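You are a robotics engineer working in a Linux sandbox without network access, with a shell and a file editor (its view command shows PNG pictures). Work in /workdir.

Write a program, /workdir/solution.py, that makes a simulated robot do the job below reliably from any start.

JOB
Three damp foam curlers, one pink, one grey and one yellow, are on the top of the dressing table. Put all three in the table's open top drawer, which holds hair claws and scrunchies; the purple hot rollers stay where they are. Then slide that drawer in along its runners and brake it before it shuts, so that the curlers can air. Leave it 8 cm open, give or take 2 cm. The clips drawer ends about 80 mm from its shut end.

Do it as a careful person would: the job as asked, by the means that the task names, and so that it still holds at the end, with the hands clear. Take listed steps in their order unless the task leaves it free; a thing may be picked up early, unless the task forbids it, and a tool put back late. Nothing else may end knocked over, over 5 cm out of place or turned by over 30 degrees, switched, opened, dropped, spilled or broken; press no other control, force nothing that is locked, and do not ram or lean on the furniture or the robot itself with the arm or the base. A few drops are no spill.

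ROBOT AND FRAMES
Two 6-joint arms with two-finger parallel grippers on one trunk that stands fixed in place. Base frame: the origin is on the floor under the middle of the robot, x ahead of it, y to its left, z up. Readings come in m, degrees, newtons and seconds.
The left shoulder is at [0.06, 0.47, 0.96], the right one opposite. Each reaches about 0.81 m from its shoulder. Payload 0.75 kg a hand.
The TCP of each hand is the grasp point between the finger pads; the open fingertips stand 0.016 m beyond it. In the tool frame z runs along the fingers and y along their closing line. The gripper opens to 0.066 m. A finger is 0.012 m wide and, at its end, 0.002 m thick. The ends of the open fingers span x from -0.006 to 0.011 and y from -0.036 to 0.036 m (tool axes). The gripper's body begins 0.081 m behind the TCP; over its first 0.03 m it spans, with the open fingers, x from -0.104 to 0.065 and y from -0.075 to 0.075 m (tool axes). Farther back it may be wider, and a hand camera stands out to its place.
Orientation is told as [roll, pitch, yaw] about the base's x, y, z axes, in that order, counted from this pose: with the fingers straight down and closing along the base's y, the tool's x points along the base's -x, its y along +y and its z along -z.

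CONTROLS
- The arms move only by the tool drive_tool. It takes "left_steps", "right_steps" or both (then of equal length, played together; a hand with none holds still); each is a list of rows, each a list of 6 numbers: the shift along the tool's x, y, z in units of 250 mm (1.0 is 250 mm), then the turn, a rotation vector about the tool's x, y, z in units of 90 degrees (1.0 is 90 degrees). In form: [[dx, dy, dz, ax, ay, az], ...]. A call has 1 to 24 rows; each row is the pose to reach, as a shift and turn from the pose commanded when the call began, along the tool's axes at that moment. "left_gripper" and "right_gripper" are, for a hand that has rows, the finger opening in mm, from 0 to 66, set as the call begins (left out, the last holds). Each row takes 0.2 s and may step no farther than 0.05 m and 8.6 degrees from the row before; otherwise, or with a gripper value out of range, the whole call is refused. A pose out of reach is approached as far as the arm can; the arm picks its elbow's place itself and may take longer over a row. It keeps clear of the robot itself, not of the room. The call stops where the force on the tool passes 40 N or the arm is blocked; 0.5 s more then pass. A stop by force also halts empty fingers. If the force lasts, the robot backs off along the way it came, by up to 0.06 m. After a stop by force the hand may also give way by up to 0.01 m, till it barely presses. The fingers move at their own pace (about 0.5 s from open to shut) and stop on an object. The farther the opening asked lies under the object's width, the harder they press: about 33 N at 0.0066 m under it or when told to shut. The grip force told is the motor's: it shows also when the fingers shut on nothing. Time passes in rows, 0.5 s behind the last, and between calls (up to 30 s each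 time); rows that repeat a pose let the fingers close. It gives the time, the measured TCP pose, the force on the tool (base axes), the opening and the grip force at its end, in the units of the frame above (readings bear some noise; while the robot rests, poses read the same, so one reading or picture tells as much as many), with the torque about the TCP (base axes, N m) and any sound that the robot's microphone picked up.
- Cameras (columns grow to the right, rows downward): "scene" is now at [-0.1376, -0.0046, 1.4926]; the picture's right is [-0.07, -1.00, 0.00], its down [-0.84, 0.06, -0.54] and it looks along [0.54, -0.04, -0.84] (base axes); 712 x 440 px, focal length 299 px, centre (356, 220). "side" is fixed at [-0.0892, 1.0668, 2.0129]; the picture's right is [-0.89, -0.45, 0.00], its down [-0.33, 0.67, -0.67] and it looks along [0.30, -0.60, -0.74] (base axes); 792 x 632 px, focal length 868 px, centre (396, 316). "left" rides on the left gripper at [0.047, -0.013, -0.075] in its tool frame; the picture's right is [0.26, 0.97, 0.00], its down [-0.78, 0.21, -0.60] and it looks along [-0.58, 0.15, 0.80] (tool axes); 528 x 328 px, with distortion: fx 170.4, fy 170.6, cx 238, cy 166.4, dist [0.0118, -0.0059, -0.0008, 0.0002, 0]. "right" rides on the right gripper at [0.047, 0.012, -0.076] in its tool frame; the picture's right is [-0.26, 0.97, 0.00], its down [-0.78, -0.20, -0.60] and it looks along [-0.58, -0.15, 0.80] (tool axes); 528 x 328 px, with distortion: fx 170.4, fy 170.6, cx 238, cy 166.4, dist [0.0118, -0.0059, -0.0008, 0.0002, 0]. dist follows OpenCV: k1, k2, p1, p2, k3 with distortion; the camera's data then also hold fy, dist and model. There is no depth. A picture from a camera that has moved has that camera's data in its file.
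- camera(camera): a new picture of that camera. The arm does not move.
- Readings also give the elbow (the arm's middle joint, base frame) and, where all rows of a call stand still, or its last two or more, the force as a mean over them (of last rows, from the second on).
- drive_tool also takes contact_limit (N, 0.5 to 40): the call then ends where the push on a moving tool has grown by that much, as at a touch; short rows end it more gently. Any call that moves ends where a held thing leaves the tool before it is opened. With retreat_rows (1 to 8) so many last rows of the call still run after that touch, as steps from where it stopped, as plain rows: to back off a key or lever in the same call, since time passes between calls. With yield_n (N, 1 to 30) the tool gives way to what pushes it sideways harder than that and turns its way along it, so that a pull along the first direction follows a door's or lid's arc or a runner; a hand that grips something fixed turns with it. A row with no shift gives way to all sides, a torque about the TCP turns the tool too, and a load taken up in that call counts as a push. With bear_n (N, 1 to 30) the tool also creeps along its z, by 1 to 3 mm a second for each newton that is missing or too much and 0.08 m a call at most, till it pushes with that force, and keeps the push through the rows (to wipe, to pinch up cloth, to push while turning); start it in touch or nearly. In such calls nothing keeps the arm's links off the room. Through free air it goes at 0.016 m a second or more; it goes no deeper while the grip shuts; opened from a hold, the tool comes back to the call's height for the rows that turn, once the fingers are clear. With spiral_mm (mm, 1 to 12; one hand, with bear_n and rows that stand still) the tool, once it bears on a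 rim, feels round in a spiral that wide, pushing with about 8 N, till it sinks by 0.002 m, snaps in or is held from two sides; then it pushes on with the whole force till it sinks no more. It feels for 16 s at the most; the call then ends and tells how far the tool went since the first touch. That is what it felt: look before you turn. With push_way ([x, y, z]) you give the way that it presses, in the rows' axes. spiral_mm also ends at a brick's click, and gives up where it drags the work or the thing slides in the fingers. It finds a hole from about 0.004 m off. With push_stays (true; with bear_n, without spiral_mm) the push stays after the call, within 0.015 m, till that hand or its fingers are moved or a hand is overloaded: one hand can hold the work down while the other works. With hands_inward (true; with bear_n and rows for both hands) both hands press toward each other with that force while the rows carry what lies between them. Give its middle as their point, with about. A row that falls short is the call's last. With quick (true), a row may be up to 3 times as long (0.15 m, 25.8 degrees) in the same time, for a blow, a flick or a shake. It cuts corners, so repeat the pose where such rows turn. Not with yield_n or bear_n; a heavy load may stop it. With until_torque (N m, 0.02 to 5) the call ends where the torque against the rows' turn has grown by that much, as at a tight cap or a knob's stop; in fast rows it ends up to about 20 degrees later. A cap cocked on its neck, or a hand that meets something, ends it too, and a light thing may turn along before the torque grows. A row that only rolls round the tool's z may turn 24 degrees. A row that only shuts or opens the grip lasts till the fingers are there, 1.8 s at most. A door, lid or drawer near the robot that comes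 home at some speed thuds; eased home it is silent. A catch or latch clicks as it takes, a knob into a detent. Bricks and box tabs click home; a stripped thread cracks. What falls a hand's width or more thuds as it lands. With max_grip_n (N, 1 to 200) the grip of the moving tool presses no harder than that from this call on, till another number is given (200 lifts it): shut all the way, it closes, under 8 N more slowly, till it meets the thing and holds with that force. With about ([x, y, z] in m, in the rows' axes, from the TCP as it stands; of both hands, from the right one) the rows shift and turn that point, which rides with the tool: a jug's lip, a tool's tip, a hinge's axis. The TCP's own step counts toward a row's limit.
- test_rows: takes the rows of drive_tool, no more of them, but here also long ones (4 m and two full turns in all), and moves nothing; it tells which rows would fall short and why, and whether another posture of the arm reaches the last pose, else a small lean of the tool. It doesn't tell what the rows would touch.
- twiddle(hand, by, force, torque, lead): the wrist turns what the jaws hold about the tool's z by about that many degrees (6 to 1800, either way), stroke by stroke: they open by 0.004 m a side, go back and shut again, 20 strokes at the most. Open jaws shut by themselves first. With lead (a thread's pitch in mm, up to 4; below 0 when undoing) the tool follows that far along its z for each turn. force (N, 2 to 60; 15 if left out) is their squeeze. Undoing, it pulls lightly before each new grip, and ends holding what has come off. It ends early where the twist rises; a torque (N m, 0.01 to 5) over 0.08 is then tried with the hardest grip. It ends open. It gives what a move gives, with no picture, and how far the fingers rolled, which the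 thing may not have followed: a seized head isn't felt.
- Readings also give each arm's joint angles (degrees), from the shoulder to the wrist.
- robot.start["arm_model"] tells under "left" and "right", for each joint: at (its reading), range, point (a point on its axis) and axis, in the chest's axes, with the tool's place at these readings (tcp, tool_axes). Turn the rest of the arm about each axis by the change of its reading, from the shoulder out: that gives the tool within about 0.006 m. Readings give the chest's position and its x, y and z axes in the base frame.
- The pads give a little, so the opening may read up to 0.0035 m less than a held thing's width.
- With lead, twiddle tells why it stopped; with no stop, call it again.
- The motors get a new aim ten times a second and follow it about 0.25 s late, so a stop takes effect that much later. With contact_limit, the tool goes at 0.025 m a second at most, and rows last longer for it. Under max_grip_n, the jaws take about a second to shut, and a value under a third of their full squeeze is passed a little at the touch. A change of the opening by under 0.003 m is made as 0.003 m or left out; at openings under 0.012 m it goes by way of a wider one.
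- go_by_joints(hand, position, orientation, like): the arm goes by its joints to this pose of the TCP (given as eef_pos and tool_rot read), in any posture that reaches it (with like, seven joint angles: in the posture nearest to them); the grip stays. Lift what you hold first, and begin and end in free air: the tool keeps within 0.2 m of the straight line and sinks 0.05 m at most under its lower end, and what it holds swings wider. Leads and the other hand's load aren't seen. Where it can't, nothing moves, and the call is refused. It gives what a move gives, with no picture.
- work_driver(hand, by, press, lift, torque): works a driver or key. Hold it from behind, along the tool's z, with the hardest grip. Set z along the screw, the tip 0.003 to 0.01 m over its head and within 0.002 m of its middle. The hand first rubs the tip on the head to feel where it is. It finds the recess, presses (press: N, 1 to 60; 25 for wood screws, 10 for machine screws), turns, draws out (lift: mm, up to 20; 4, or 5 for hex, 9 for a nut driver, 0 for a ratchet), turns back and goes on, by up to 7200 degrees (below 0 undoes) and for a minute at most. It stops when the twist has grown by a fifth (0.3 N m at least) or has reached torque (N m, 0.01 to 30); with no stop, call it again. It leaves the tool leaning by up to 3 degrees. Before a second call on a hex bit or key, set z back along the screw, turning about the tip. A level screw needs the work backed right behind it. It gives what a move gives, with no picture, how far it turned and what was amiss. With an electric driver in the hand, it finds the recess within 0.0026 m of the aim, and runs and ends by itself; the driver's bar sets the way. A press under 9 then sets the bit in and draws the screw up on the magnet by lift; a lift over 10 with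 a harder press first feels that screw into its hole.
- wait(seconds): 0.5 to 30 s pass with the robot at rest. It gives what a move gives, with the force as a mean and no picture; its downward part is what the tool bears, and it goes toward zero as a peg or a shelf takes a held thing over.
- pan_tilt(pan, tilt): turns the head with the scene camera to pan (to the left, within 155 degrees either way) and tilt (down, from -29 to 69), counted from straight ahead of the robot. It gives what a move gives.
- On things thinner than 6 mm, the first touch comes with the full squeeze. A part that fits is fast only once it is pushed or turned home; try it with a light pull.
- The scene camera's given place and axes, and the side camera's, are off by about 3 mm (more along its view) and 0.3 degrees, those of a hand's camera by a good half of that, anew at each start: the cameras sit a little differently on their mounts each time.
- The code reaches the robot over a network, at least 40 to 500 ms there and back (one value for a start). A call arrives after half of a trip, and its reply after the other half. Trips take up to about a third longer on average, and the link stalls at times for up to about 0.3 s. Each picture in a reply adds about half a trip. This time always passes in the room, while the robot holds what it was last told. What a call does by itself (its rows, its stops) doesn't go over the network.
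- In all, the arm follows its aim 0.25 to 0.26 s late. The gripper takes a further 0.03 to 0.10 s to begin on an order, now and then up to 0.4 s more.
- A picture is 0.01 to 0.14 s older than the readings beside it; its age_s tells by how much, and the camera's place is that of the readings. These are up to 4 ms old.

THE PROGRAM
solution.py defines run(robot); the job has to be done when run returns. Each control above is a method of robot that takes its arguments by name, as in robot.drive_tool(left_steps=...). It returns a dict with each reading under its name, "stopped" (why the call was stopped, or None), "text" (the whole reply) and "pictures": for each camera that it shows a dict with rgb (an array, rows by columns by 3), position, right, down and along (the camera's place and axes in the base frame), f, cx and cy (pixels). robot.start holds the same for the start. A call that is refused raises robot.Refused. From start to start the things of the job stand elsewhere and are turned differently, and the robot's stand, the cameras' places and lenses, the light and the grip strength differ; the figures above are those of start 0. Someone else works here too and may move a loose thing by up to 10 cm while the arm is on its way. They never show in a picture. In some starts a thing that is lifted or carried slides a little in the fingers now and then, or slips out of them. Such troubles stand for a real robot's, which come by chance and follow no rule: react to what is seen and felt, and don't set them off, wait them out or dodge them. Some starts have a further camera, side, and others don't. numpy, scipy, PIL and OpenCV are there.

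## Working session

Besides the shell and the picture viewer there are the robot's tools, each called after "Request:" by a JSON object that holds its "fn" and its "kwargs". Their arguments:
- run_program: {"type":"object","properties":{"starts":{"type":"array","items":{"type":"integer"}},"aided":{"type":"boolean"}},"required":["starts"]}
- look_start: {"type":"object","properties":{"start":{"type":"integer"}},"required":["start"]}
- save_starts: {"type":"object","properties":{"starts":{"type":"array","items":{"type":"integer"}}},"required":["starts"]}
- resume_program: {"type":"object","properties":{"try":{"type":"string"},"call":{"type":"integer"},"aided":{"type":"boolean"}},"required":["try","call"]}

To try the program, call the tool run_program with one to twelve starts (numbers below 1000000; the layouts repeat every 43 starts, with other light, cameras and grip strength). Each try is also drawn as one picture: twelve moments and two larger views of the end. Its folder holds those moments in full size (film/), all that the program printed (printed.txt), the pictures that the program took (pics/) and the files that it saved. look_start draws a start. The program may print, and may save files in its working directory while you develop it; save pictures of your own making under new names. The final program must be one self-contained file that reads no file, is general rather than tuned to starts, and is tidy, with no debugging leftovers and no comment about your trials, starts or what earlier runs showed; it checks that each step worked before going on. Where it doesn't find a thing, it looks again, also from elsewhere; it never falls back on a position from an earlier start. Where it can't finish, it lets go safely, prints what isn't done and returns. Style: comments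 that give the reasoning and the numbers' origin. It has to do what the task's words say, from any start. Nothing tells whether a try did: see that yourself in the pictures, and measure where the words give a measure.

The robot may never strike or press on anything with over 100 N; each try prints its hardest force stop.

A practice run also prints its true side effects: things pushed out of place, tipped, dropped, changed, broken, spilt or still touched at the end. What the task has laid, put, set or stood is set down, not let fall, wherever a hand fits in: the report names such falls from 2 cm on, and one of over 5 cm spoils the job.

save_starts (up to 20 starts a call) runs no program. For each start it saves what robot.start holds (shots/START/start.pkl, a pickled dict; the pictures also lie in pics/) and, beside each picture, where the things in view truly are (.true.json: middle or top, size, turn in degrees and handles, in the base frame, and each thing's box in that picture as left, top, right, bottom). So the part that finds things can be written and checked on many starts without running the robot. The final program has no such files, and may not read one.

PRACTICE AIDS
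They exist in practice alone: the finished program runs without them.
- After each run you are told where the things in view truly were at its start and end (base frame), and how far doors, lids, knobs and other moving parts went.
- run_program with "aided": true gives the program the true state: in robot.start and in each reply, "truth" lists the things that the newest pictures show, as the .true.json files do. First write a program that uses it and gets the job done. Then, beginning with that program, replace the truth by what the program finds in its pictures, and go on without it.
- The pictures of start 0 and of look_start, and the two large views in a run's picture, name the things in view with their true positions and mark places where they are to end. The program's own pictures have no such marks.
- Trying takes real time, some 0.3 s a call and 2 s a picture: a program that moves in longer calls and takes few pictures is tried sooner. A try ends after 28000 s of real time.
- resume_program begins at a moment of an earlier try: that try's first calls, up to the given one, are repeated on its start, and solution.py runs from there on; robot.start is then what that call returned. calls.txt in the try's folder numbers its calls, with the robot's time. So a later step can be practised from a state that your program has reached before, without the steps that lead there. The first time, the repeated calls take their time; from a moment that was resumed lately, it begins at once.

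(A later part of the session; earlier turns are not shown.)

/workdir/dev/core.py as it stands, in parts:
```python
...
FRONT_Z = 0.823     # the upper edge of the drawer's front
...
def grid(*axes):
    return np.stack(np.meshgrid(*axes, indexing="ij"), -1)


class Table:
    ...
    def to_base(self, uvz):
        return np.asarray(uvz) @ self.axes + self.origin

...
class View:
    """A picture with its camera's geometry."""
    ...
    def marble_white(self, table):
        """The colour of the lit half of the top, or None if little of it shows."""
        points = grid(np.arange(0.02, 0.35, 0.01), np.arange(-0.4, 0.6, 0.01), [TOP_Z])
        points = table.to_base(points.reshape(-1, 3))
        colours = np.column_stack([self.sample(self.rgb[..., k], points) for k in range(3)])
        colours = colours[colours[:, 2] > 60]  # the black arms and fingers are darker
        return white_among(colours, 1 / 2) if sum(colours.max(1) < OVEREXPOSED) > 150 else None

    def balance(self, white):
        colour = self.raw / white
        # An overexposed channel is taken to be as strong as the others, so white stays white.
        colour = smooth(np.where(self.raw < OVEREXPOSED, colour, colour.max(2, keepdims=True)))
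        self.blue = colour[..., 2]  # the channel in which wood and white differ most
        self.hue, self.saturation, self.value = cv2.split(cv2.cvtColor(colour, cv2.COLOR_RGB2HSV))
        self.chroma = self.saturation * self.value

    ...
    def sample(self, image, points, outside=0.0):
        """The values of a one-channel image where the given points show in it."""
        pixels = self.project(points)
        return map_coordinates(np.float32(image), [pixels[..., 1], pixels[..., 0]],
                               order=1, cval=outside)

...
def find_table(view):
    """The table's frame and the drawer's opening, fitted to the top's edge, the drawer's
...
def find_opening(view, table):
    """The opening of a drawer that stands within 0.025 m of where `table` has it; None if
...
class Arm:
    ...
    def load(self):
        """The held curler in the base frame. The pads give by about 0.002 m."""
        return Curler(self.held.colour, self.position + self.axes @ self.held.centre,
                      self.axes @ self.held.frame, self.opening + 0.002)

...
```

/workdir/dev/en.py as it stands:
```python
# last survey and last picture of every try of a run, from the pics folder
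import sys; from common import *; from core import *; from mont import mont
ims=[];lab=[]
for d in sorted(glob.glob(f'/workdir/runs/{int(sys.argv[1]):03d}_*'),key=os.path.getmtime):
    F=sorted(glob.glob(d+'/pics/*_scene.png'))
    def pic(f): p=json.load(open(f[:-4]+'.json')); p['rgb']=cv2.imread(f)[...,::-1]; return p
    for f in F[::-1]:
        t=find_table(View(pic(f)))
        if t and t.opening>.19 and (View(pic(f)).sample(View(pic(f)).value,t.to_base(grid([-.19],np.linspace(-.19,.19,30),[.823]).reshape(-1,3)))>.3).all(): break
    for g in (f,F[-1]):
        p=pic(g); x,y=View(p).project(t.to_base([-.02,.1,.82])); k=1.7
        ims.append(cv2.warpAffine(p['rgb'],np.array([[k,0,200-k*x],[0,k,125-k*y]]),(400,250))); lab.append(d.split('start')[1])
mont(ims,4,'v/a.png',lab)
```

Request:
{"fn": "run_program", "kwargs": {"starts": [87572,75104,247197,116063,132535,375245,353108,290225,399407,390788,320309,186639]}}

```text
start 87572: the program ran to its end; ended at 311 s after 173 calls; force stops 0; side effects: none; picture: runs/030_start87572/film.png
truly, at the start (base frame, m): foam curler middle [0.646, 0.297, 0.891], turned 28.0 degrees; clips drawer top [0.623, -0.071, 0.665], turned -85.0 degrees; foam curler middle [0.672, 0.354, 0.891], turned -74.0 degrees; foam curler middle [0.707, 0.277, 0.891], turned 13.0 degrees; clips drawer middle [0.555, -0.077, 0.699], slid to 0.21 (shut 0.0, open 0.385); hot roller middle [0.582, 0.749, 0.891], turned -85.0 degrees; powder compact lid middle [0.561, 0.877, 0.875], turned to -0.0 degrees (shut 0.0, open 125.0); hot roller middle [0.588, 0.679, 0.891], turned -85.0 degrees; powder compact middle [0.561, 0.877, 0.866], turned -71.0 degrees; hot roller middle [0.595, 0.609, 0.891], turned -85.0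 degrees; makeup brush middle [0.605, 0.036, 0.866], turned -85.0 degrees; nail polish cap middle [0.651, -0.139, 0.902], turned -85.0 degrees; nail polish bottle middle [0.651, -0.139, 0.879], turned -85.0 degrees; rechargeable battery middle [0.576, 0.477, 0.867], turned -85.0 degrees
truly, at the end (base frame, m): 
truly, parts that move: clips drawer slides from 0 (shut) to 385 (open) mm: 210 at the start, 91.1 to 210 on the way, 91.1 at the end; powder compact lid turns from 0 (shut) to 125 (open) degrees: -0 at the start, -0 to -0 on the way, -0 at the end; battery cover turns from 0 (shut) to 100 (open) degrees: -0 at the start, -0 to -0 on the way, -0 at the end; mirror light key slides from 0 (shut) to 2 (open) mm: -0 at the start, -0 to -0 on the way, -0 at the end; makeup mirror head turns from 0 (shut) to 40 (open) degrees: 0 at the start, 0 to 0 on the way, 0 at the end; hair dryer switch slides from 0 (shut) to 16 (open) mm: -0 at the start, -0 to -0 on the way, -0 at the end; hair claw jaw turns from 0 (shut) to 42 (open) degrees: -0 at the start, -0 to -0 on the way, -0 at the end; hair claw jaw turns from 0 (shut) to 42 (open) degrees: -0 at the start, -0 to -0 on the way, -0 at the end
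Done: the curlers are in the drawer, 82 mm open.

start 75104: the program ran to its end; ended at 412 s after 194 calls; force stops 0; side effects: none; picture: runs/030_start75104/film.png
truly, at the start (base frame, m): foam curler middle [0.592, 0.225, 0.891], turned 155.0 degrees; clips drawer top [0.57, -0.145, 0.665], turned -93.0 degrees; foam curler middle [0.633, 0.365, 0.891], turned -95.0 degrees; foam curler middle [0.689, 0.209, 0.891], turned 4.0 degrees; clips drawer middle [0.501, -0.141, 0.699], slid to 0.21 (shut 0.0, open 0.385); makeup brush middle [0.566, -0.036, 0.866], turned -93.0 degrees; nail polish cap middle [0.587, -0.216, 0.902], turned -93.0 degrees; hot roller middle [0.641, 0.673, 0.891], turned -93.0 degrees; powder compact lid middle [0.637, 0.803, 0.875], turned to -0.0 degrees (shut 0.0, open 125.0); nail polish bottle middle [0.587, -0.216, 0.879], turned -93.0 degrees; powder compact middle [0.637, 0.803, 0.866], turned -79.0 degrees; hot roller middle [0.637, 0.603, 0.891], turned -93.0 degrees; hot roller middle [0.634, 0.533, 0.891], turned -93.0 degrees; scrunchie middle [0.381, -0.163, 0.675], turned -89.0 degrees; scrunchie middle [0.388, -0.061, 0.675], turned -95.0 degrees; hair claw middle [0.384, 0.027, 0.688], turned -97.0 degrees
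truly, at the end (base frame, m): foam curler middle [0.574, -0.124, 0.696], turned 173.0 degrees; foam curler middle [0.569, -0.24, 0.696], turned 116.0 degrees; foam curler middle [0.571, -0.182, 0.696], turned -47.0 degrees; clips drawer middle [0.628, -0.148, 0.699], slid to 0.0828 (shut 0.0, open 0.385); hairbrush middle [0.543, -0.614, 0.88], turned -90.0 degrees
truly, parts that move: clips drawer slides from 0 (shut) to 385 (open) mm: 210 at the start, 82.8 to 210 on the way, 82.8 at the end; powder compact lid turns from 0 (shut) to 125 (open) degrees: -0 at the start, -0 to -0 on the way, -0 at the end; hair claw jaw turns from 0 (shut) to 42 (open) degrees: -0 at the start, -0 to -0 on the way, -0 at the end; hair claw jaw turns from 0 (shut) to 42 (open) degrees: -0 at the start, -0 to -0 on the way, -0 at the end; battery cover turns from 0 (shut) to 100 (open) degrees: -0 at the start, -0 to -0 on the way, -0 at the end; mirror light key slides from 0 (shut) to 2 (open) mm: -0 at the start, -0 to -0 on the way, -0 at the end; makeup mirror head turns from 0 (shut) to 40 (open) degrees: 0 at the start, 0 to 0 on the way, 0 at the end; hair claw jaw turns from 0 (shut) to 42 (open) degrees: -0 at the start, -0 to -0 on the way, -0 at the end
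Done: the curlers are in the drawer, 82 mm open.

start 247197: the program ran to its end; ended at 192 s after 130 calls; force stops 0; side effects: none; picture: runs/030_start247197/film.png
truly, at the start (base frame, m): foam curler middle [0.389, 0.568, 0.891], turned 120.0 degrees; clips drawer top [0.55, 0.286, 0.665], turned -51.0 degrees; foam curler middle [0.31, 0.722, 0.891], turned 46.0 degrees; foam curler middle [0.489, 0.621, 0.891], turned 139.0 degrees; clips drawer middle [0.497, 0.243, 0.699], slid to 0.21 (shut 0.0, open 0.385); makeup brush middle [0.475, 0.365, 0.866], turned -51.0 degrees; hair dryer middle [0.627, 0.514, 0.885], turned 118.0 degrees; nail polish cap middle [0.611, 0.245, 0.902], turned -51.0 degrees; nail polish bottle middle [0.611, 0.245, 0.879], turned -51.0 degrees; hair claw middle [0.342, 0.328, 0.688], turned -49.0 degrees; hair claw jaw middle [0.329, 0.317, 0.68], turned to -0.0 degrees (shut 0.0, open 42.0); hair claw middle [0.297, 0.291, 0.688], turned -55.0 degrees; hair claw jaw middle [0.38, 0.357, 0.68], turned to -0.0 degrees (shut 0.0, open 42.0); hair dryer switch middle [0.658, 0.47, 0.911], slid to -0.0 (shut 0.0, open 0.016); hair claw jaw middle [0.282, 0.28, 0.68], turned to -0.0 degrees (shut 0.0, open 42.0); hair claw middle [0.393, 0.37, 0.688], turned -46.0 degrees
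truly, at the end (base frame, m): foam curler middle [0.514, 0.314, 0.693], turned 91.0 degrees; foam curler middle [0.617, 0.211, 0.699], turned -106.0 degrees; foam curler middle [0.576, 0.275, 0.696], turned 104.0 degrees; clips drawer middle [0.602, 0.328, 0.699], slid to 0.0752 (shut 0.0, open 0.385); lipstick cap middle [0.275, 0.771, 0.911], turned -51.0 degrees; rechargeable battery middle [0.205, 0.714, 0.867], turned -51.0 degrees; lipstick middle [0.275, 0.771, 0.875], turned -51.0 degrees; hot roller middle [0.146, 0.834, 0.891], turned -51.0 degrees; makeup mirror head middle [0.512, 0.847, 1.06], turned to 0.0 degrees (shut 0.0, open 40.0); battery cover middle [0.454, 0.801, 0.894], turned to -0.0 degrees (shut 0.0, open 100.0); mirror light key middle [0.5, 0.763, 0.878], slid to -0.0 (shut 0.0, open 0.002); hot roller middle [0.102, 0.889, 0.891], turned -51.0 degrees; hot roller switch middle [0.216, 0.93, 0.897], turned to -8.0 degrees (shut -8.0, open 8.0); lighted makeup mirror middle [0.487, 0.827, 0.945], turned -51.0 degrees; makeup brush middle [0.475, 0.365, 0.866], turned -51.0 degrees; hair dryer middle [0.627, 0.514, 0.885], turned 118.0 degrees
truly, parts that move: clips drawer slides from 0 (shut) to 385 (open) mm: 210 at the start, 75.2 to 210 on the way, 75.2 at the end; hair claw jaw turns from 0 (shut) to 42 (open) degrees: -0 at the start, -0 to -0 on the way, -0 at the end; hair claw jaw turns from 0 (shut) to 42 (open) degrees: -0 at the start, -0 to -0 on the way, -0 at the end; hair dryer switch slides from 0 (shut) to 16 (open) mm: -0 at the start, -0 to -0 on the way, -0 at the end; hair claw jaw turns from 0 (shut) to 42 (open) degrees: -0 at the start, -0 to -0 on the way, -0 at the end; makeup mirror head turns from 0 (shut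) to 40 (open) degrees: 0 at the start, 0 to 0 on the way, 0 at the end; battery cover turns from 0 (shut) to 100 (open) degrees: -0 at the start, -0 to -0 on the way, -0 at the end; mirror light key slides from 0 (shut) to 2 (open) mm: -0 at the start, -0 to -0 on the way, -0 at the end
Done: the curlers are in the drawer, 75 mm open.

start 116063: the program ran to its end; ended at 372 s after 197 calls; force stops 0; side effects: none; picture: runs/030_start116063/film.png
truly, at the start (base frame, m): foam curler middle [0.644, 0.134, 0.891], turned 106.0 degrees; clips drawer top [0.592, -0.137, 0.665], turned -94.0 degrees; foam curler middle [0.691, 0.254, 0.891], turned -84.0 degrees; foam curler middle [0.722, 0.171, 0.891], turned -102.0 degrees; clips drawer middle [0.524, -0.133, 0.699], slid to 0.21 (shut 0.0, open 0.385); makeup brush middle [0.59, -0.028, 0.866], turned -94.0 degrees; nail polish cap middle [0.608, -0.208, 0.902], turned -94.0 degrees; nail polish bottle middle [0.608, -0.208, 0.879], turned -94.0 degrees; scrunchie middle [0.412, -0.051, 0.675], turned -96.0 degrees; hair claw middle [0.409, 0.037, 0.688], turned -98.0 degrees; scrunchie middle [0.403, -0.153, 0.675], turned -90.0 degrees; hair claw jaw middle [0.449, 0.035, 0.68], turned to -0.0 degrees (shut 0.0, open 42.0); hair claw middle [0.467, 0.035, 0.688], turned -92.0 degrees
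truly, at the end (base frame, m): foam curler middle [0.597, -0.108, 0.696], turned -97.0 degrees; foam curler middle [0.595, -0.153, 0.696], turned 73.0 degrees; foam curler middle [0.59, -0.202, 0.696], turned 64.0 degrees; clips drawer middle [0.656, -0.141, 0.699], slid to 0.0779 (shut 0.0, open 0.385); hairbrush middle [0.559, -0.606, 0.88], turned -91.0 degrees
truly, parts that move: clips drawer slides from 0 (shut) to 385 (open) mm: 210 at the start, 77.9 to 210 on the way, 77.9 at the end; hair claw jaw turns from 0 (shut) to 42 (open) degrees: -0 at the start, -0 to -0 on the way, -0 at the end; battery cover turns from 0 (shut) to 100 (open) degrees: -0 at the start, -0 to -0 on the way, -0 at the end; mirror light key slides from 0 (shut) to 2 (open) mm: -0 at the start, -0 to -0 on the way, -0 at the end; makeup mirror head turns from 0 (shut) to 40 (open) degrees: 0 at the start, 0 to 0 on the way, 0 at the end; hot roller switch turns from -8 (shut) to 8 (open) degrees: -8 at the start, -8 to -8 on the way, -8 at the end; hair dryer switch slides from 0 (shut) to 16 (open) mm: -0 at the start, -0 to -0 on the way, -0 at the end; hair claw jaw turns from 0 (shut) to 42 (open) degrees: -0 at the start, -0 to -0 on the way, -0 at the end
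Done: the curlers are in the drawer, 77 mm open.

start 132535: the program ran to its end; ended at 304 s after 150 calls; force stops 0; side effects: none; picture: runs/030_start132535/film.png
truly, at the start (base frame, m): foam curler middle [0.548, 0.306, 0.891], turned -19.0 degrees; clips drawer top [0.58, -0.022, 0.665], turned -83.0 degrees; foam curler middle [0.535, 0.359, 0.891], turned -94.0 degrees; foam curler middle [0.694, 0.303, 0.891], turned -164.0 degrees; clips drawer middle [0.512, -0.03, 0.699], slid to 0.21 (shut 0.0, open 0.385); makeup brush middle [0.558, 0.085, 0.866], turned -83.0 degrees; nail polish cap middle [0.609, -0.089, 0.902], turned -83.0 degrees; nail polish bottle middle [0.609, -0.089, 0.879], turned -83.0 degrees; rechargeable battery middle [0.516, 0.524, 0.867], turned -83.0 degrees; scrunchie middle [0.397, -0.072, 0.675], turned -80.0 degrees; scrunchie middle [0.387, 0.03, 0.675], turned -85.0 degrees; hair claw jaw middle [0.35, 0.116, 0.68], turned to -0.0 degrees (shut 0.0, open 42.0); hair claw middle [0.368, 0.117, 0.688], turned -88.0 degrees; hair claw jaw middle [0.409, 0.122, 0.68], turned to -0.0 degrees (shut 0.0, open 42.0); lipstick cap middle [0.606, 0.535, 0.911], turned -83.0 degrees; hair claw jaw middle [0.43, -0.18, 0.68], turned to -0.0 degrees (shut 0.0, open 42.0)
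truly, at the end (base frame, m): foam curler middle [0.58, -0.083, 0.696], turned 18.0 degrees; foam curler middle [0.578, -0.03, 0.696], turned -132.0 degrees; foam curler middle [0.571, 0.02, 0.696], turned 130.0 degrees; clips drawer middle [0.641, -0.015, 0.699], slid to 0.0802 (shut 0.0, open 0.385); hot roller middle [0.531, 0.657, 0.891], turned -83.0 degrees; rechargeable battery middle [0.516, 0.524, 0.867], turned -83.0 degrees; hot roller middle [0.523, 0.726, 0.891], turned -83.0 degrees; hot roller middle [0.514, 0.796, 0.891], turned -83.0 degrees; lipstick cap middle [0.606, 0.535, 0.911], turned -83.0 degrees; lipstick middle [0.606, 0.535, 0.875], turned -83.0 degrees
truly, parts that move: clips drawer slides from 0 (shut) to 385 (open) mm: 210 at the start, 80.2 to 210 on the way, 80.2 at the end; hair claw jaw turns from 0 (shut) to 42 (open) degrees: -0 at the start, -0 to -0 on the way, -0 at the end; hair claw jaw turns from 0 (shut) to 42 (open) degrees: -0 at the start, -0 to -0 on the way, -0 at the end; hair claw jaw turns from 0 (shut) to 42 (open) degrees: -0 at the start, -0 to -0 on the way, -0 at the end; hair claw jaw turns from 0 (shut) to 42 (open) degrees: -0 at the start, -0 to -0 on the way, -0 at the end; mirror light key slides from 0 (shut) to 2 (open) mm: -0 at the start, -0 to -0 on the way, -0 at the end; battery cover turns from 0 (shut) to 100 (open) degrees: -0 at the start, -0 to -0 on the way, -0 at the end; makeup mirror head turns from 0 (shut) to 40 (open) degrees: 0 at the start, 0 to 0 on the way, 0 at the end
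Done: the curlers are in the drawer, 80 mm open.

start 375245: the program ran to its end; ended at 341 s after 191 calls; force stops 0; side effects: none; picture: runs/030_start375245/film.png
truly, at the start (base frame, m): foam curler middle [0.582, 0.139, 0.891], turned 2.0 degrees; clips drawer top [0.56, -0.2, 0.665], turned -95.0 degrees; foam curler middle [0.608, 0.205, 0.891], turned 179.0 degrees; foam curler middle [0.709, 0.101, 0.891], turned 77.0 degrees; clips drawer middle [0.492, -0.195, 0.699], slid to 0.21 (shut 0.0, open 0.385); nail polish cap middle [0.575, -0.272, 0.902], turned -95.0 degrees; makeup brush middle [0.56, -0.091, 0.866], turned -95.0 degrees; nail polish bottle middle [0.575, -0.272, 0.879], turned -95.0 degrees; hot roller middle [0.657, 0.614, 0.891], turned -95.0 degrees; powder compact lid middle [0.658, 0.745, 0.875], turned to -0.0 degrees (shut 0.0, open 125.0); powder compact middle [0.658, 0.745, 0.866], turned -81.0 degrees; hot roller middle [0.652, 0.545, 0.891], turned -95.0 degrees; hot roller middle [0.646, 0.475, 0.891], turned -95.0 degrees; scrunchie middle [0.371, -0.213, 0.675], turned -91.0 degrees; scrunchie middle [0.381, -0.111, 0.675], turned -97.0 degrees; hair claw jaw middle [0.362, -0.02, 0.68], turned to -0.0 degrees (shut 0.0, open 42.0)
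truly, at the end (base frame, m): foam curler middle [0.562, -0.161, 0.696], turned 56.0 degrees; foam curler middle [0.557, -0.208, 0.696], turned 146.0 degrees; foam curler middle [0.551, -0.25, 0.696], turned -96.0 degrees; clips drawer middle [0.623, -0.205, 0.699], slid to 0.0777 (shut 0.0, open 0.385); hairbrush middle [0.519, -0.668, 0.88], turned -92.0 degrees; wax warmer dial middle [0.62, -0.725, 0.904], turned to 0.0 degrees (shut 0.0, open 180.0)
truly, parts that move: clips drawer slides from 0 (shut) to 385 (open) mm: 210 at the start, 77.7 to 210 on the way, 77.7 at the end; powder compact lid turns from 0 (shut) to 125 (open) degrees: -0 at the start, -0 to -0 on the way, -0 at the end; hair claw jaw turns from 0 (shut) to 42 (open) degrees: -0 at the start, -0 to -0 on the way, -0 at the end; hair claw jaw turns from 0 (shut) to 42 (open) degrees: -0 at the start, -0 to -0 on the way, -0 at the end; hair claw jaw turns from 0 (shut) to 42 (open) degrees: -0 at the start, -0 to -0 on the way, -0 at the end; hair claw jaw turns from 0 (shut) to 42 (open) degrees: -0 at the start, -0 to -0 on the way, -0 at the end; wax warmer dial turns from 0 (shut) to 180 (open) degrees: 0 at the start, 0 to 0 on the way, 0 at the end; mirror light key slides from 0 (shut) to 2 (open) mm: -0 at the start, -0 to -0 on the way, -0 at the end
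Done: the curlers are in the drawer, 77 mm open.

start 353108: the program ran to its end; ended at 294 s after 171 calls; force stops 0; side effects: none; picture: runs/030_start353108/film.png
truly, at the start (base frame, m): foam curler middle [0.57, 0.233, 0.891], turned 97.0 degrees; clips drawer top [0.565, -0.118, 0.665], turned -92.0 degrees; foam curler middle [0.603, 0.29, 0.891], turned 168.0 degrees; foam curler middle [0.734, 0.324, 0.891], turned 6.0 degrees; clips drawer middle [0.497, -0.116, 0.699], slid to 0.21 (shut 0.0, open 0.385); makeup brush middle [0.559, -0.009, 0.866], turned -92.0 degrees; nail polish cap middle [0.584, -0.189, 0.902], turned -92.0 degrees; nail polish bottle middle [0.584, -0.189, 0.879], turned -92.0 degrees; scrunchie middle [0.382, -0.039, 0.675], turned -94.0 degrees; scrunchie middle [0.377, -0.141, 0.675], turned -88.0 degrees; hair claw jaw middle [0.358, 0.052, 0.68], turned to -0.0 degrees (shut 0.0, open 42.0); hair claw middle [0.376, 0.05, 0.688], turned -96.0 degrees; hair claw jaw middle [0.416, 0.049, 0.68], turned to -0.0 degrees (shut 0.0, open 42.0); hair claw middle [0.434, 0.049, 0.688], turned -90.0 degrees; hair claw jaw middle [0.394, -0.252, 0.68], turned to -0.0 degrees (shut 0.0, open 42.0); scrunchie middle [0.482, -0.041, 0.675], turned -96.0 degrees
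truly, at the end (base frame, m): foam curler middle [0.573, -0.133, 0.696], turned -117.0 degrees; foam curler middle [0.569, -0.081, 0.696], turned 80.0 degrees; foam curler middle [0.567, -0.188, 0.696], turned -2.0 degrees; clips drawer middle [0.624, -0.12, 0.699], slid to 0.0825 (shut 0.0, open 0.385); hairbrush middle [0.549, -0.587, 0.88], turned -89.0 degrees; hot roller middle [0.614, 0.561, 0.891], turned -92.0 degrees; hot roller middle [0.616, 0.631, 0.891], turned -92.0 degrees; hot roller middle [0.618, 0.701, 0.891], turned -92.0 degrees; rechargeable battery middle [0.581, 0.432, 0.867], turned -92.0 degrees
truly, parts that move: clips drawer slides from 0 (shut) to 385 (open) mm: 210 at the start, 82.5 to 210 on the way, 82.5 at the end; hair claw jaw turns from 0 (shut) to 42 (open) degrees: -0 at the start, -0 to -0 on the way, -0 at the end; hair claw jaw turns from 0 (shut) to 42 (open) degrees: -0 at the start, -0 to -0 on the way, -0 at the end; hair claw jaw turns from 0 (shut) to 42 (open) degrees: -0 at the start, -0 to -0 on the way, -0 at the end; battery cover turns from 0 (shut) to 100 (open) degrees: -0 at the start, -0 to -0 on the way, -0 at the end; mirror light key slides from 0 (shut) to 2 (open) mm: -0 at the start, -0 to -0 on the way, -0 at the end; hair dryer switch slides from 0 (shut) to 16 (open) mm: -0 at the start, -0 to -0 on the way, -0 at the end; hair claw jaw turns from 0 (shut) to 42 (open) degrees: -0 at the start, -0 to -0 on the way, -0 at the end
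Trying again: the pink curler is not before the left hand.
Done: the curlers are in the drawer, 81 mm open.

start 290225: the program ran to its end; ended at 326 s after 176 calls; force stops 0; side effects: none; picture: runs/030_start290225/film.png
truly, at the start (base frame, m): foam curler middle [0.612, 0.19, 0.891], turned -99.0 degrees; clips drawer top [0.619, -0.08, 0.665], turned -88.0 degrees; foam curler middle [0.615, 0.378, 0.891], turned 98.0 degrees; foam curler middle [0.599, 0.312, 0.891], turned 93.0 degrees; clips drawer middle [0.55, -0.083, 0.699], slid to 0.21 (shut 0.0, open 0.385); hot roller middle [0.615, 0.741, 0.891], turned -88.0 degrees; hot roller middle [0.618, 0.671, 0.891], turned -88.0 degrees; powder compact lid middle [0.6, 0.87, 0.875], turned to -0.0 degrees (shut 0.0, open 125.0); powder compact middle [0.6, 0.87, 0.866], turned -74.0 degrees; hot roller middle [0.621, 0.601, 0.891], turned -88.0 degrees; makeup brush middle [0.605, 0.028, 0.866], turned -88.0 degrees; nail polish cap middle [0.643, -0.149, 0.902], turned -88.0 degrees; nail polish bottle middle [0.643, -0.149, 0.879], turned -88.0 degrees; scrunchie middle [0.433, -0.115, 0.675], turned -84.0 degrees; scrunchie middle [0.43, -0.014, 0.675], turned -90.0 degrees; hair claw jaw middle [0.4, 0.075, 0.68], turned to -0.0 degrees (shut 0.0, open 42.0)
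truly, at the end (base frame, m): 
truly, parts that move: clips drawer slides from 0 (shut) to 385 (open) mm: 210 at the start, 84 to 210 on the way, 84 at the end; powder compact lid turns from 0 (shut) to 125 (open) degrees: -0 at the start, -0 to -0 on the way, -0 at the end; hair claw jaw turns from 0 (shut) to 42 (open) degrees: -0 at the start, -0 to -0 on the way, -0 at the end; hair dryer switch slides from 0 (shut) to 16 (open) mm: -0 at the start, -0 to -0 on the way, -0 at the end; mirror light key slides from 0 (shut) to 2 (open) mm: -0 at the start, -0 to -0 on the way, -0 at the end; battery cover turns from 0 (shut) to 100 (open) degrees: -0 at the start, -0 to -0 on the way, -0 at the end; hair claw jaw turns from 0 (shut) to 42 (open) degrees: -0 at the start, -0 to -0 on the way, -0 at the end; hair claw jaw turns from 0 (shut) to 42 (open) degrees: -0 at the start, -0 to -0 on the way, -0 at the end
Done: the curlers are in the drawer, 82 mm open.

start 399407: the program ran to its end; ended at 310 s after 178 calls; force stops 1, the hardest at 40 N; side effects: none; picture: runs/030_start399407/film.png
truly, at the start (base frame, m): foam curler middle [0.57, 0.179, 0.891], turned -83.0 degrees; clips drawer top [0.565, -0.107, 0.665], turned -97.0 degrees; foam curler middle [0.684, 0.306, 0.891], turned 88.0 degrees; foam curler middle [0.729, 0.365, 0.891], turned 76.0 degrees; clips drawer middle [0.497, -0.098, 0.699], slid to 0.21 (shut 0.0, open 0.385); nail polish cap middle [0.577, -0.179, 0.902], turned -97.0 degrees; makeup brush middle [0.569, 0.002, 0.866], turned -97.0 degrees; nail polish bottle middle [0.577, -0.179, 0.879], turned -97.0 degrees; scrunchie middle [0.376, -0.112, 0.675], turned -93.0 degrees; scrunchie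 middle [0.39, -0.011, 0.675], turned -99.0 degrees; hair claw jaw middle [0.382, -0.224, 0.68], turned to -0.0 degrees (shut 0.0, open 42.0); hair claw jaw middle [0.374, 0.081, 0.68], turned to -0.0 degrees (shut 0.0, open 42.0); hair claw middle [0.392, 0.078, 0.688], turned -101.0 degrees; hair claw middle [0.4, -0.229, 0.688], turned -105.0 degrees; hair claw jaw middle [0.432, 0.073, 0.68], turned to -0.0 degrees (shut 0.0, open 42.0); hot roller middle [0.693, 0.704, 0.891], turned -97.0 degrees
truly, at the end (base frame, m): foam curler middle [0.57, -0.068, 0.696], turned -130.0 degrees; foam curler middle [0.569, -0.125, 0.696], turned -95.0 degrees; foam curler middle [0.561, -0.173, 0.696], turned -48.0 degrees; clips drawer middle [0.628, -0.114, 0.699], slid to 0.0781 (shut 0.0, open 0.385); hairbrush middle [0.506, -0.573, 0.88], turned -94.0 degrees; wax warmer dial middle [0.605, -0.633, 0.904], turned to 0.0 degrees (shut 0.0, open 180.0)
truly, parts that move: clips drawer slides from 0 (shut) to 385 (open) mm: 210 at the start, 78.1 to 210.6 on the way, 78.1 at the end; hair claw jaw turns from 0 (shut) to 42 (open) degrees: -0 at the start, -0 to -0 on the way, -0 at the end; hair claw jaw turns from 0 (shut) to 42 (open) degrees: -0 at the start, -0 to -0 on the way, -0 at the end; hair claw jaw turns from 0 (shut) to 42 (open) degrees: -0 at the start, -0 to -0 on the way, -0 at the end; wax warmer dial turns from 0 (shut) to 180 (open) degrees: 0 at the start, 0 to 0 on the way, 0 at the end; hair claw jaw turns from 0 (shut) to 42 (open) degrees: -0 at the start, -0 to -0 on the way, -0 at the end; hair claw jaw turns from 0 (shut) to 42 (open) degrees: -0 at the start, -0 to -0 on the way, -0 at the end; hair dryer switch slides from 0 (shut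) to 16 (open) mm: -0 at the start, -0 to -0 on the way, -0 at the end
Trying again: the left arm was stopped in row 5 (left hand): the force on the tool passed its limit at 40 N (the readings are from after the stop); the commanded pose is now the measured one.
Done: the curlers are in the drawer, 78 mm open.

start 390788: the program ran to its end; ended at 406 s after 194 calls; force stops 0; side effects: none; picture: runs/030_start390788/film.png
truly, at the start (base frame, m): foam curler middle [0.691, 0.126, 0.891], turned 147.0 degrees; clips drawer top [0.567, -0.221, 0.665], turned -84.0 degrees; foam curler middle [0.552, 0.212, 0.891], turned 176.0 degrees; foam curler middle [0.586, 0.135, 0.891], turned 106.0 degrees; clips drawer middle [0.499, -0.229, 0.699], slid to 0.21 (shut 0.0, open 0.385); powder compact lid middle [0.482, 0.725, 0.875], turned to -0.0 degrees (shut 0.0, open 125.0); powder compact middle [0.482, 0.725, 0.866], turned -70.0 degrees; hot roller middle [0.507, 0.597, 0.891], turned -84.0 degrees; hot roller middle [0.514, 0.528, 0.891], turned -84.0 degrees; steamer key middle [0.615, 0.778, 0.922], slid to -0.0 (shut 0.0, open 0.002); hot roller middle [0.522, 0.458, 0.891], turned -84.0 degrees; makeup brush middle [0.546, -0.114, 0.866], turned -84.0 degrees; hot roller switch middle [0.633, 0.501, 0.897], turned to -8.0 degrees (shut -8.0, open 8.0); nail polish cap middle [0.595, -0.288, 0.902], turned -84.0 degrees; facial steamer middle [0.691, 0.809, 0.973], turned -84.0 degrees; hot roller lid middle [0.712, 0.55, 0.955], turned to -0.0 degrees (shut 0.0, open 105.0)
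truly, at the end (base frame, m): foam curler middle [0.582, -0.318, 0.696], turned -165.0 degrees; foam curler middle [0.574, -0.256, 0.696], turned -174.0 degrees; foam curler middle [0.565, -0.197, 0.696], turned -143.0 degrees; clips drawer middle [0.628, -0.214, 0.699], slid to 0.0799 (shut 0.0, open 0.385); hot roller middle [0.507, 0.597, 0.891], turned -84.0 degrees; hot roller middle [0.514, 0.528, 0.891], turned -84.0 degrees; powder compact lid middle [0.482, 0.725, 0.875], turned to -0.0 degrees (shut 0.0, open 125.0); powder compact middle [0.482, 0.725, 0.866], turned -70.0 degrees; hot roller middle [0.522, 0.458, 0.891], turned -84.0 degrees
truly, parts that move: clips drawer slides from 0 (shut) to 385 (open) mm: 210 at the start, 79.9 to 210 on the way, 79.9 at the end; powder compact lid turns from 0 (shut) to 125 (open) degrees: -0 at the start, -0 to -0 on the way, -0 at the end; steamer key slides from 0 (shut) to 2 (open) mm: -0 at the start, -0 to -0 on the way, -0 at the end; hot roller switch turns from -8 (shut) to 8 (open) degrees: -8 at the start, -8 to -8 on the way, -8 at the end; hot roller lid turns from 0 (shut) to 105 (open) degrees: -0 at the start, -0 to -0 on the way, -0 at the end; hair claw jaw turns from 0 (shut) to 42 (open) degrees: -0 at the start, -0 to -0 on the way, -0 at the end; battery cover turns from 0 (shut) to 100 (open) degrees: -0 at the start, -0 to -0 on the way, -0 at the end; mirror light key slides from 0 (shut) to 2 (open) mm: -0 at the start, -0 to -0 on the way, -0 at the end
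Done: the curlers are in the drawer, 78 mm open.

start 320309: the program ran to its end; ended at 284 s after 164 calls; force stops 0; side effects: none; picture: runs/030_start320309/film.png
truly, at the start (base frame, m): foam curler middle [0.594, 0.16, 0.891], turned -123.0 degrees; clips drawer top [0.605, -0.077, 0.665], turned -83.0 degrees; foam curler middle [0.543, 0.366, 0.891], turned 2.0 degrees; foam curler middle [0.724, 0.394, 0.891], turned -79.0 degrees; clips drawer middle [0.537, -0.085, 0.699], slid to 0.21 (shut 0.0, open 0.385); makeup brush middle [0.583, 0.029, 0.866], turned -83.0 degrees; nail polish cap middle [0.634, -0.144, 0.902], turned -83.0 degrees; nail polish bottle middle [0.634, -0.144, 0.879], turned -83.0 degrees; hair claw jaw middle [0.375, 0.061, 0.68], turned to -0.0 degrees (shut 0.0, open 42.0); scrunchie middle [0.412, -0.025, 0.675], turned -85.0 degrees; hair claw middle [0.393, 0.061, 0.688], turned -88.0 degrees; scrunchie middle [0.422, -0.127, 0.675], turned -80.0 degrees; rechargeable battery middle [0.541, 0.469, 0.867], turned -83.0 degrees; hair claw jaw middle [0.434, 0.066, 0.68], turned to -0.0 degrees (shut 0.0, open 42.0); hair claw middle [0.452, 0.069, 0.688], turned -82.0 degrees
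truly, at the end (base frame, m): foam curler middle [0.596, -0.031, 0.696], turned -171.0 degrees; foam curler middle [0.608, -0.091, 0.696], turned 11.0 degrees; foam curler middle [0.614, -0.136, 0.696], turned 117.0 degrees; clips drawer middle [0.662, -0.071, 0.699], slid to 0.0839 (shut 0.0, open 0.385); hot roller middle [0.556, 0.602, 0.891], turned -83.0 degrees; hot roller middle [0.548, 0.671, 0.891], turned -83.0 degrees; hot roller middle [0.539, 0.741, 0.891], turned -83.0 degrees; rechargeable battery middle [0.541, 0.469, 0.867], turned -83.0 degrees; lipstick cap middle [0.631, 0.479, 0.911], turned -83.0 degrees
truly, parts that move: clips drawer slides from 0 (shut) to 385 (open) mm: 210 at the start, 83.9 to 210 on the way, 83.9 at the end; hair claw jaw turns from 0 (shut) to 42 (open) degrees: -0 at the start, -0 to -0 on the way, -0 at the end; hair claw jaw turns from 0 (shut) to 42 (open) degrees: -0 at the start, -0 to -0 on the way, -0 at the end; hair claw jaw turns from 0 (shut) to 42 (open) degrees: -0 at the start, -0 to -0 on the way, -0 at the end; powder compact lid turns from 0 (shut) to 125 (open) degrees: -0 at the start, -0 to -0 on the way, -0 at the end; hair dryer switch slides from 0 (shut) to 16 (open) mm: -0 at the start, -0 to -0 on the way, -0 at the end; mirror light key slides from 0 (shut) to 2 (open) mm: -0 at the start, -0 to -0 on the way, -0 at the end; battery cover turns from 0 (shut) to 100 (open) degrees: -0 at the start, -0 to -0 on the way, -0 at the end
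Done: the curlers are in the drawer, 83 mm open.

start 186639: the program ran to its end; ended at 306 s after 168 calls; force stops 0; side effects: none; picture: runs/030_start186639/film.png
truly, at the start (base frame, m): foam curler middle [0.592, 0.129, 0.891], turned -9.0 degrees; clips drawer top [0.578, -0.11, 0.665], turned -87.0 degrees; foam curler middle [0.551, 0.308, 0.891], turned -179.0 degrees; foam curler middle [0.676, 0.33, 0.891], turned 1.0 degrees; clips drawer middle [0.509, -0.114, 0.699], slid to 0.21 (shut 0.0, open 0.385); makeup brush middle [0.563, -0.002, 0.866], turned -87.0 degrees; nail polish cap middle [0.602, -0.179, 0.902], turned -87.0 degrees; nail polish bottle middle [0.602, -0.179, 0.879], turned -87.0 degrees; rechargeable battery middle [0.551, 0.439, 0.867], turned -87.0 degrees; scrunchie middle [0.392, -0.147, 0.675], turned -84.0 degrees; scrunchie middle [0.389, -0.045, 0.675], turned -89.0 degrees; hair claw jaw middle [0.358, 0.043, 0.68], turned to -0.0 degrees (shut 0.0, open 42.0); hair claw middle [0.376, 0.043, 0.688], turned -92.0 degrees; hair claw jaw middle [0.417, 0.045, 0.68], turned to -0.0 degrees (shut 0.0, open 42.0); hair claw middle [0.435, 0.046, 0.688], turned -86.0 degrees; hair claw jaw middle [0.417, -0.257, 0.68], turned to -0.0 degrees (shut 0.0, open 42.0)
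truly, at the end (base frame, m): foam curler middle [0.581, -0.116, 0.696], turned -13.0 degrees; foam curler middle [0.574, -0.074, 0.696], turned 113.0 degrees; foam curler middle [0.58, -0.16, 0.696], turned 5.0 degrees; clips drawer middle [0.639, -0.107, 0.699], slid to 0.0802 (shut 0.0, open 0.385); hot roller middle [0.571, 0.64, 0.891], turned -87.0 degrees; hot roller middle [0.575, 0.57, 0.891], turned -87.0 degrees; hot roller middle [0.568, 0.71, 0.891], turned -87.0 degrees; rechargeable battery middle [0.551, 0.439, 0.867], turned -87.0 degrees; hairbrush middle [0.598, -0.58, 0.88], turned -84.0 degrees
truly, parts that move: clips drawer slides from 0 (shut) to 385 (open) mm: 210 at the start, 80.2 to 210 on the way, 80.2 at the end; hair claw jaw turns from 0 (shut) to 42 (open) degrees: -0 at the start, -0 to -0 on the way, -0 at the end; hair claw jaw turns from 0 (shut) to 42 (open) degrees: -0 at the start, -0 to -0 on the way, -0 at the end; hair claw jaw turns from 0 (shut) to 42 (open) degrees: -0 at the start, -0 to -0 on the way, -0 at the end; hair claw jaw turns from 0 (shut) to 42 (open) degrees: -0 at the start, -0 to -0 on the way, -0 at the end; battery cover turns from 0 (shut) to 100 (open) degrees: -0 at the start, -0 to -0 on the way, -0 at the end; mirror light key slides from 0 (shut) to 2 (open) mm: -0 at the start, -0 to -0 on the way, -0 at the end; hot roller switch turns from -8 (shut) to 8 (open) degrees: -8 at the start, -8 to -8 on the way, -8 at the end
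Done: the curlers are in the drawer, 80 mm open.
```

```bash
cd /workdir/dev && sed -i "s/mont(ims,4/mont(ims,4/" en.py && python3 en.py 30; grep -n -i -B7 -A9 'stop' ../runs/030_start399407/calls.txt | cut -c1-200 | head -40; head -3 ../runs/030_start399407/calls.txt | cut -c1-200; ls ../runs/030_start399407
```

```text
1 1.8 s drive_tool
2 6.1 s drive_tool
3 7.4 s pan_tilt
calls.txt
film
film.png
pics
printed.txt
solution.py
```

View /workdir/dev/v/a.png

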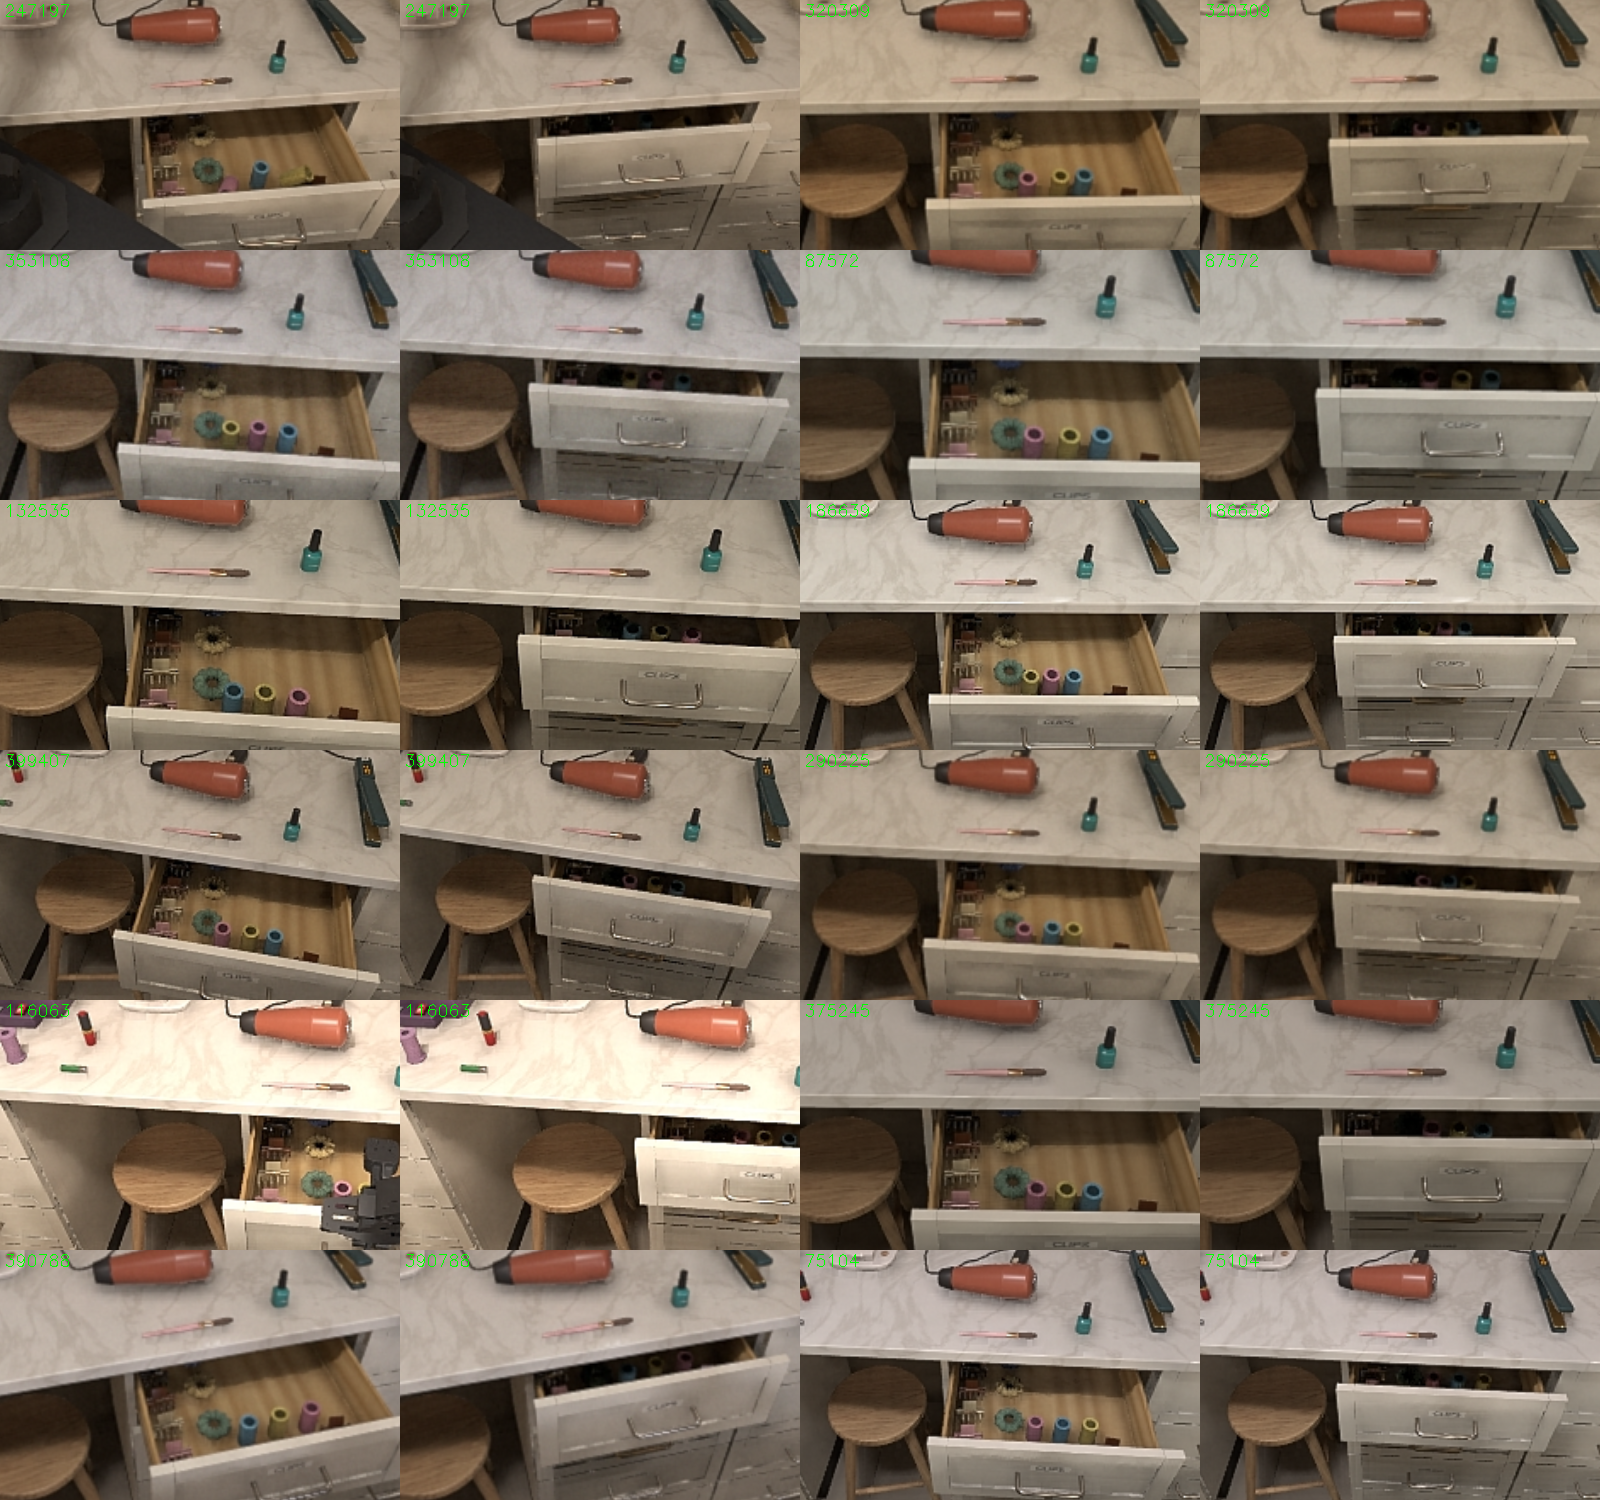

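```bash
cd /workdir/dev && cat > h18.py <<'EOF'
import sys; from common import *; from core import *
np.set_printoptions(precision=2,suppress=True,linewidth=200)
def pic(f): p=json.load(open(f[:-4]+'.json')); p['rgb']=cv2.imread(f)[...,::-1]; return p
for d in ('030_start87572','029_start500087','030_start132535'):
    F=sorted(glob.glob(f'/workdir/runs/{d}/pics/*_scene.png'))
    t=find_table(View(pic(F[0]))); v=View(pic(F[1])); w=v.marble_white(t); v.balance(w); t=find_table(v); print(d,t.origin*1000,t.opening)
    o=[]
    for f in F[1:]:
        v=View(pic(f),w); x=find_opening(v,t); t.opening=x or t.opening; o.append(x and round(x*1000))
    print(o)
    U=np.arange(-.09,.011,.003); print((U*1000).round()); print(np.median(v.sample(v.blue,t.to_base(grid(U,np.linspace(-.18,.18,30),[FRONT_Z])[:,:,0])),1))
EOF
python3 h18.py; ls ../runs/030_start399407/pics/*.png | sed 's/.*\///; s/.png//' | tr '\n' ' '; awk '{printf "%s:%s%s ",$1,$2,($4=="camera"?"C":"")}' ../runs/030_start399407/calls.txt | cut -c1-1400
```

```text
030_start87572 [571.69 -78.52   0.  ] 0.21171595991118117
[212, 212, 212, 212, 212, 212, 191, None, None, None, None, None, None, None]
[-90. -87. -84. -81. -78. -75. -72. -69. -66. -63. -60. -57. -54. -51. -48. -45. -42. -39. -36. -33. -30. -27. -24. -21. -18. -15. -12.  -9.  -6.  -3.   0.   3.   6.   9.]
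[0.85 0.85 0.85 0.85 0.85 0.87 0.93 1.03 1.09 1.11 1.11 1.09 0.93 0.6  0.28 0.11 0.07 0.07 0.06 0.06 0.06 0.05 0.05 0.05 0.06 0.05 0.05 0.05 0.04 0.04 0.04 0.04 0.1  0.27]
029_start500087 [ 510.41 -156.16    0.  ] 0.21017465512267025
[210, 211, 211, 210, 211, 211, 199, 176, 153, 153, None, None, None, None, None, None, None, None, None]
[-90. -87. -84. -81. -78. -75. -72. -69. -66. -63. -60. -57. -54. -51. -48. -45. -42. -39. -36. -33. -30. -27. -24. -21. -18. -15. -12.  -9.  -6.  -3.   0.   3.   6.   9.]
[0.96 0.99 1.   1.02 1.03 1.04 1.04 1.05 1.05 1.04 1.05 1.05 0.98 0.8  0.54 0.3  0.13 0.08 0.06 0.07 0.06 0.06 0.05 0.05 0.05 0.06 0.07 0.07 0.07 0.07 0.08 0.11 0.23 0.46]
030_start132535 [510.53 -25.39   0.  ] 0.20849386717696858
[208, 208, 208, 208, 208, 208, 208, 189, 167, 167, 149, None, None, None, None, None, None]
[-90. -87. -84. -81. -78. -75. -72. -69. -66. -63. -60. -57. -54. -51. -48. -45. -42. -39. -36. -33. -30. -27. -24. -21. -18. -15. -12.  -9.  -6.  -3.   0.   3.   6.   9.]
[0.92 0.94 0.95 0.95 0.96 0.96 0.96 0.99 1.06 1.09 1.09 1.1  1.11 0.97 0.56 0.21 0.09 0.1  0.1  0.1  0.09 0.09 0.09 0.09 0.09 0.09 0.1  0.09 0.09 0.09 0.08 0.07 0.12 0.32]
000_left 000_right 000_scene 000_side 005_scene 007_scene 011_left 013_left 016_left 018_left 026_left 045_scene 049_left 052_left 055_left 057_left 070_right 072_right 074_right 076_right 079_right 091_right 108_scene 111_left 115_left 117_left 119_left 131_right 134_right 136_right 138_right 140_right 151_right 167_scene 177_scene 179_scene 181_scene 183_scene 186_scene 188_scene 190_scene 192_scene 195_scene 197_scene 199_scene 201_scene 203_scene 205_scene 209_scene 1:1.8 2:6.1 3:7.4 4:7.5C 5:9.3 6:9.5C 7:16.3 8:17.3 9:17.5C 10:20.2 11:20.4C 12:21.8 13:21.9C 14:23.2 15:23.3C 16:28.5 17:30.2 18:31.5 19:33.6 20:36.2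 21:36.4C 22:38.1 23:39.8 24:41.3 25:42.8 26:44.2 27:45.7 28:47.2 29:48.6 30:49.9 31:51.0 32:52.1 33:53.6 34:55.7 35:61.2 36:61.3C 37:67.1 38:68.2 39:68.3C 40:70.0 41:71.2 42:71.4C 43:72.9 44:73.1C 45:74.4 46:74.6C 47:80.4 48:82.3 49:83.5 50:86.2 51:88.8 52:92.6 53:96.1 54:100.2 55:100.4C 56:101.8 57:102.0C 58:103.4 59:103.6C 60:105.0 61:105.2C 62:106.4 63:106.6C 64:111.7 65:113.6 66:115.8 67:116.9 68:118.6 69:122.2 70:126.1 71:130.8 72:131.0C 73:133.0 74:134.9 75:136.3 76:137.8 77:139.3 78:140.8 79:142.2 80:143.7 81:144.8 82:147.1 83:149.5 84:153.4 85:157.9 86:158.3C 87:163.5 88:164.8 89:164.9C 90:166.8 91:168.3 92:168.4C 93:170.0 94:170.1C 95:171.4 96:171.5C 97:175.4 98:177.1 99:178.5 100:182.3 101:184.7 102:188.4 103:192.1 104:193.6 105:197.6 106:197.8C 107:198.8 108:199.0C 109:200.2 110:200.4C 111:201.8 112:202.0C 113:203.2 114:203.4C 115:208.2 116:210.2 117:212.2 118:213.3 119:215.1 120:218.8 121:222.4 122:226.8 123:226.9C 124:228.6 125:230.7 126:232.2 127:233.6 128:235.1 129:236.6 130:238.1 131:239.5 132:240.6 133:242.9 134:245.3 135:249.2 136:253.5 137:253.6C 138:258.1 139:262.6 140:263.7 141:265.1 142:266.6 143:268.1 144:269.2 145:271.0 146:271.2C 147:273.2 148:273.3C 149:275.3 150:275.5C 151:277.6 152:277.7C 153:279.5 154
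```

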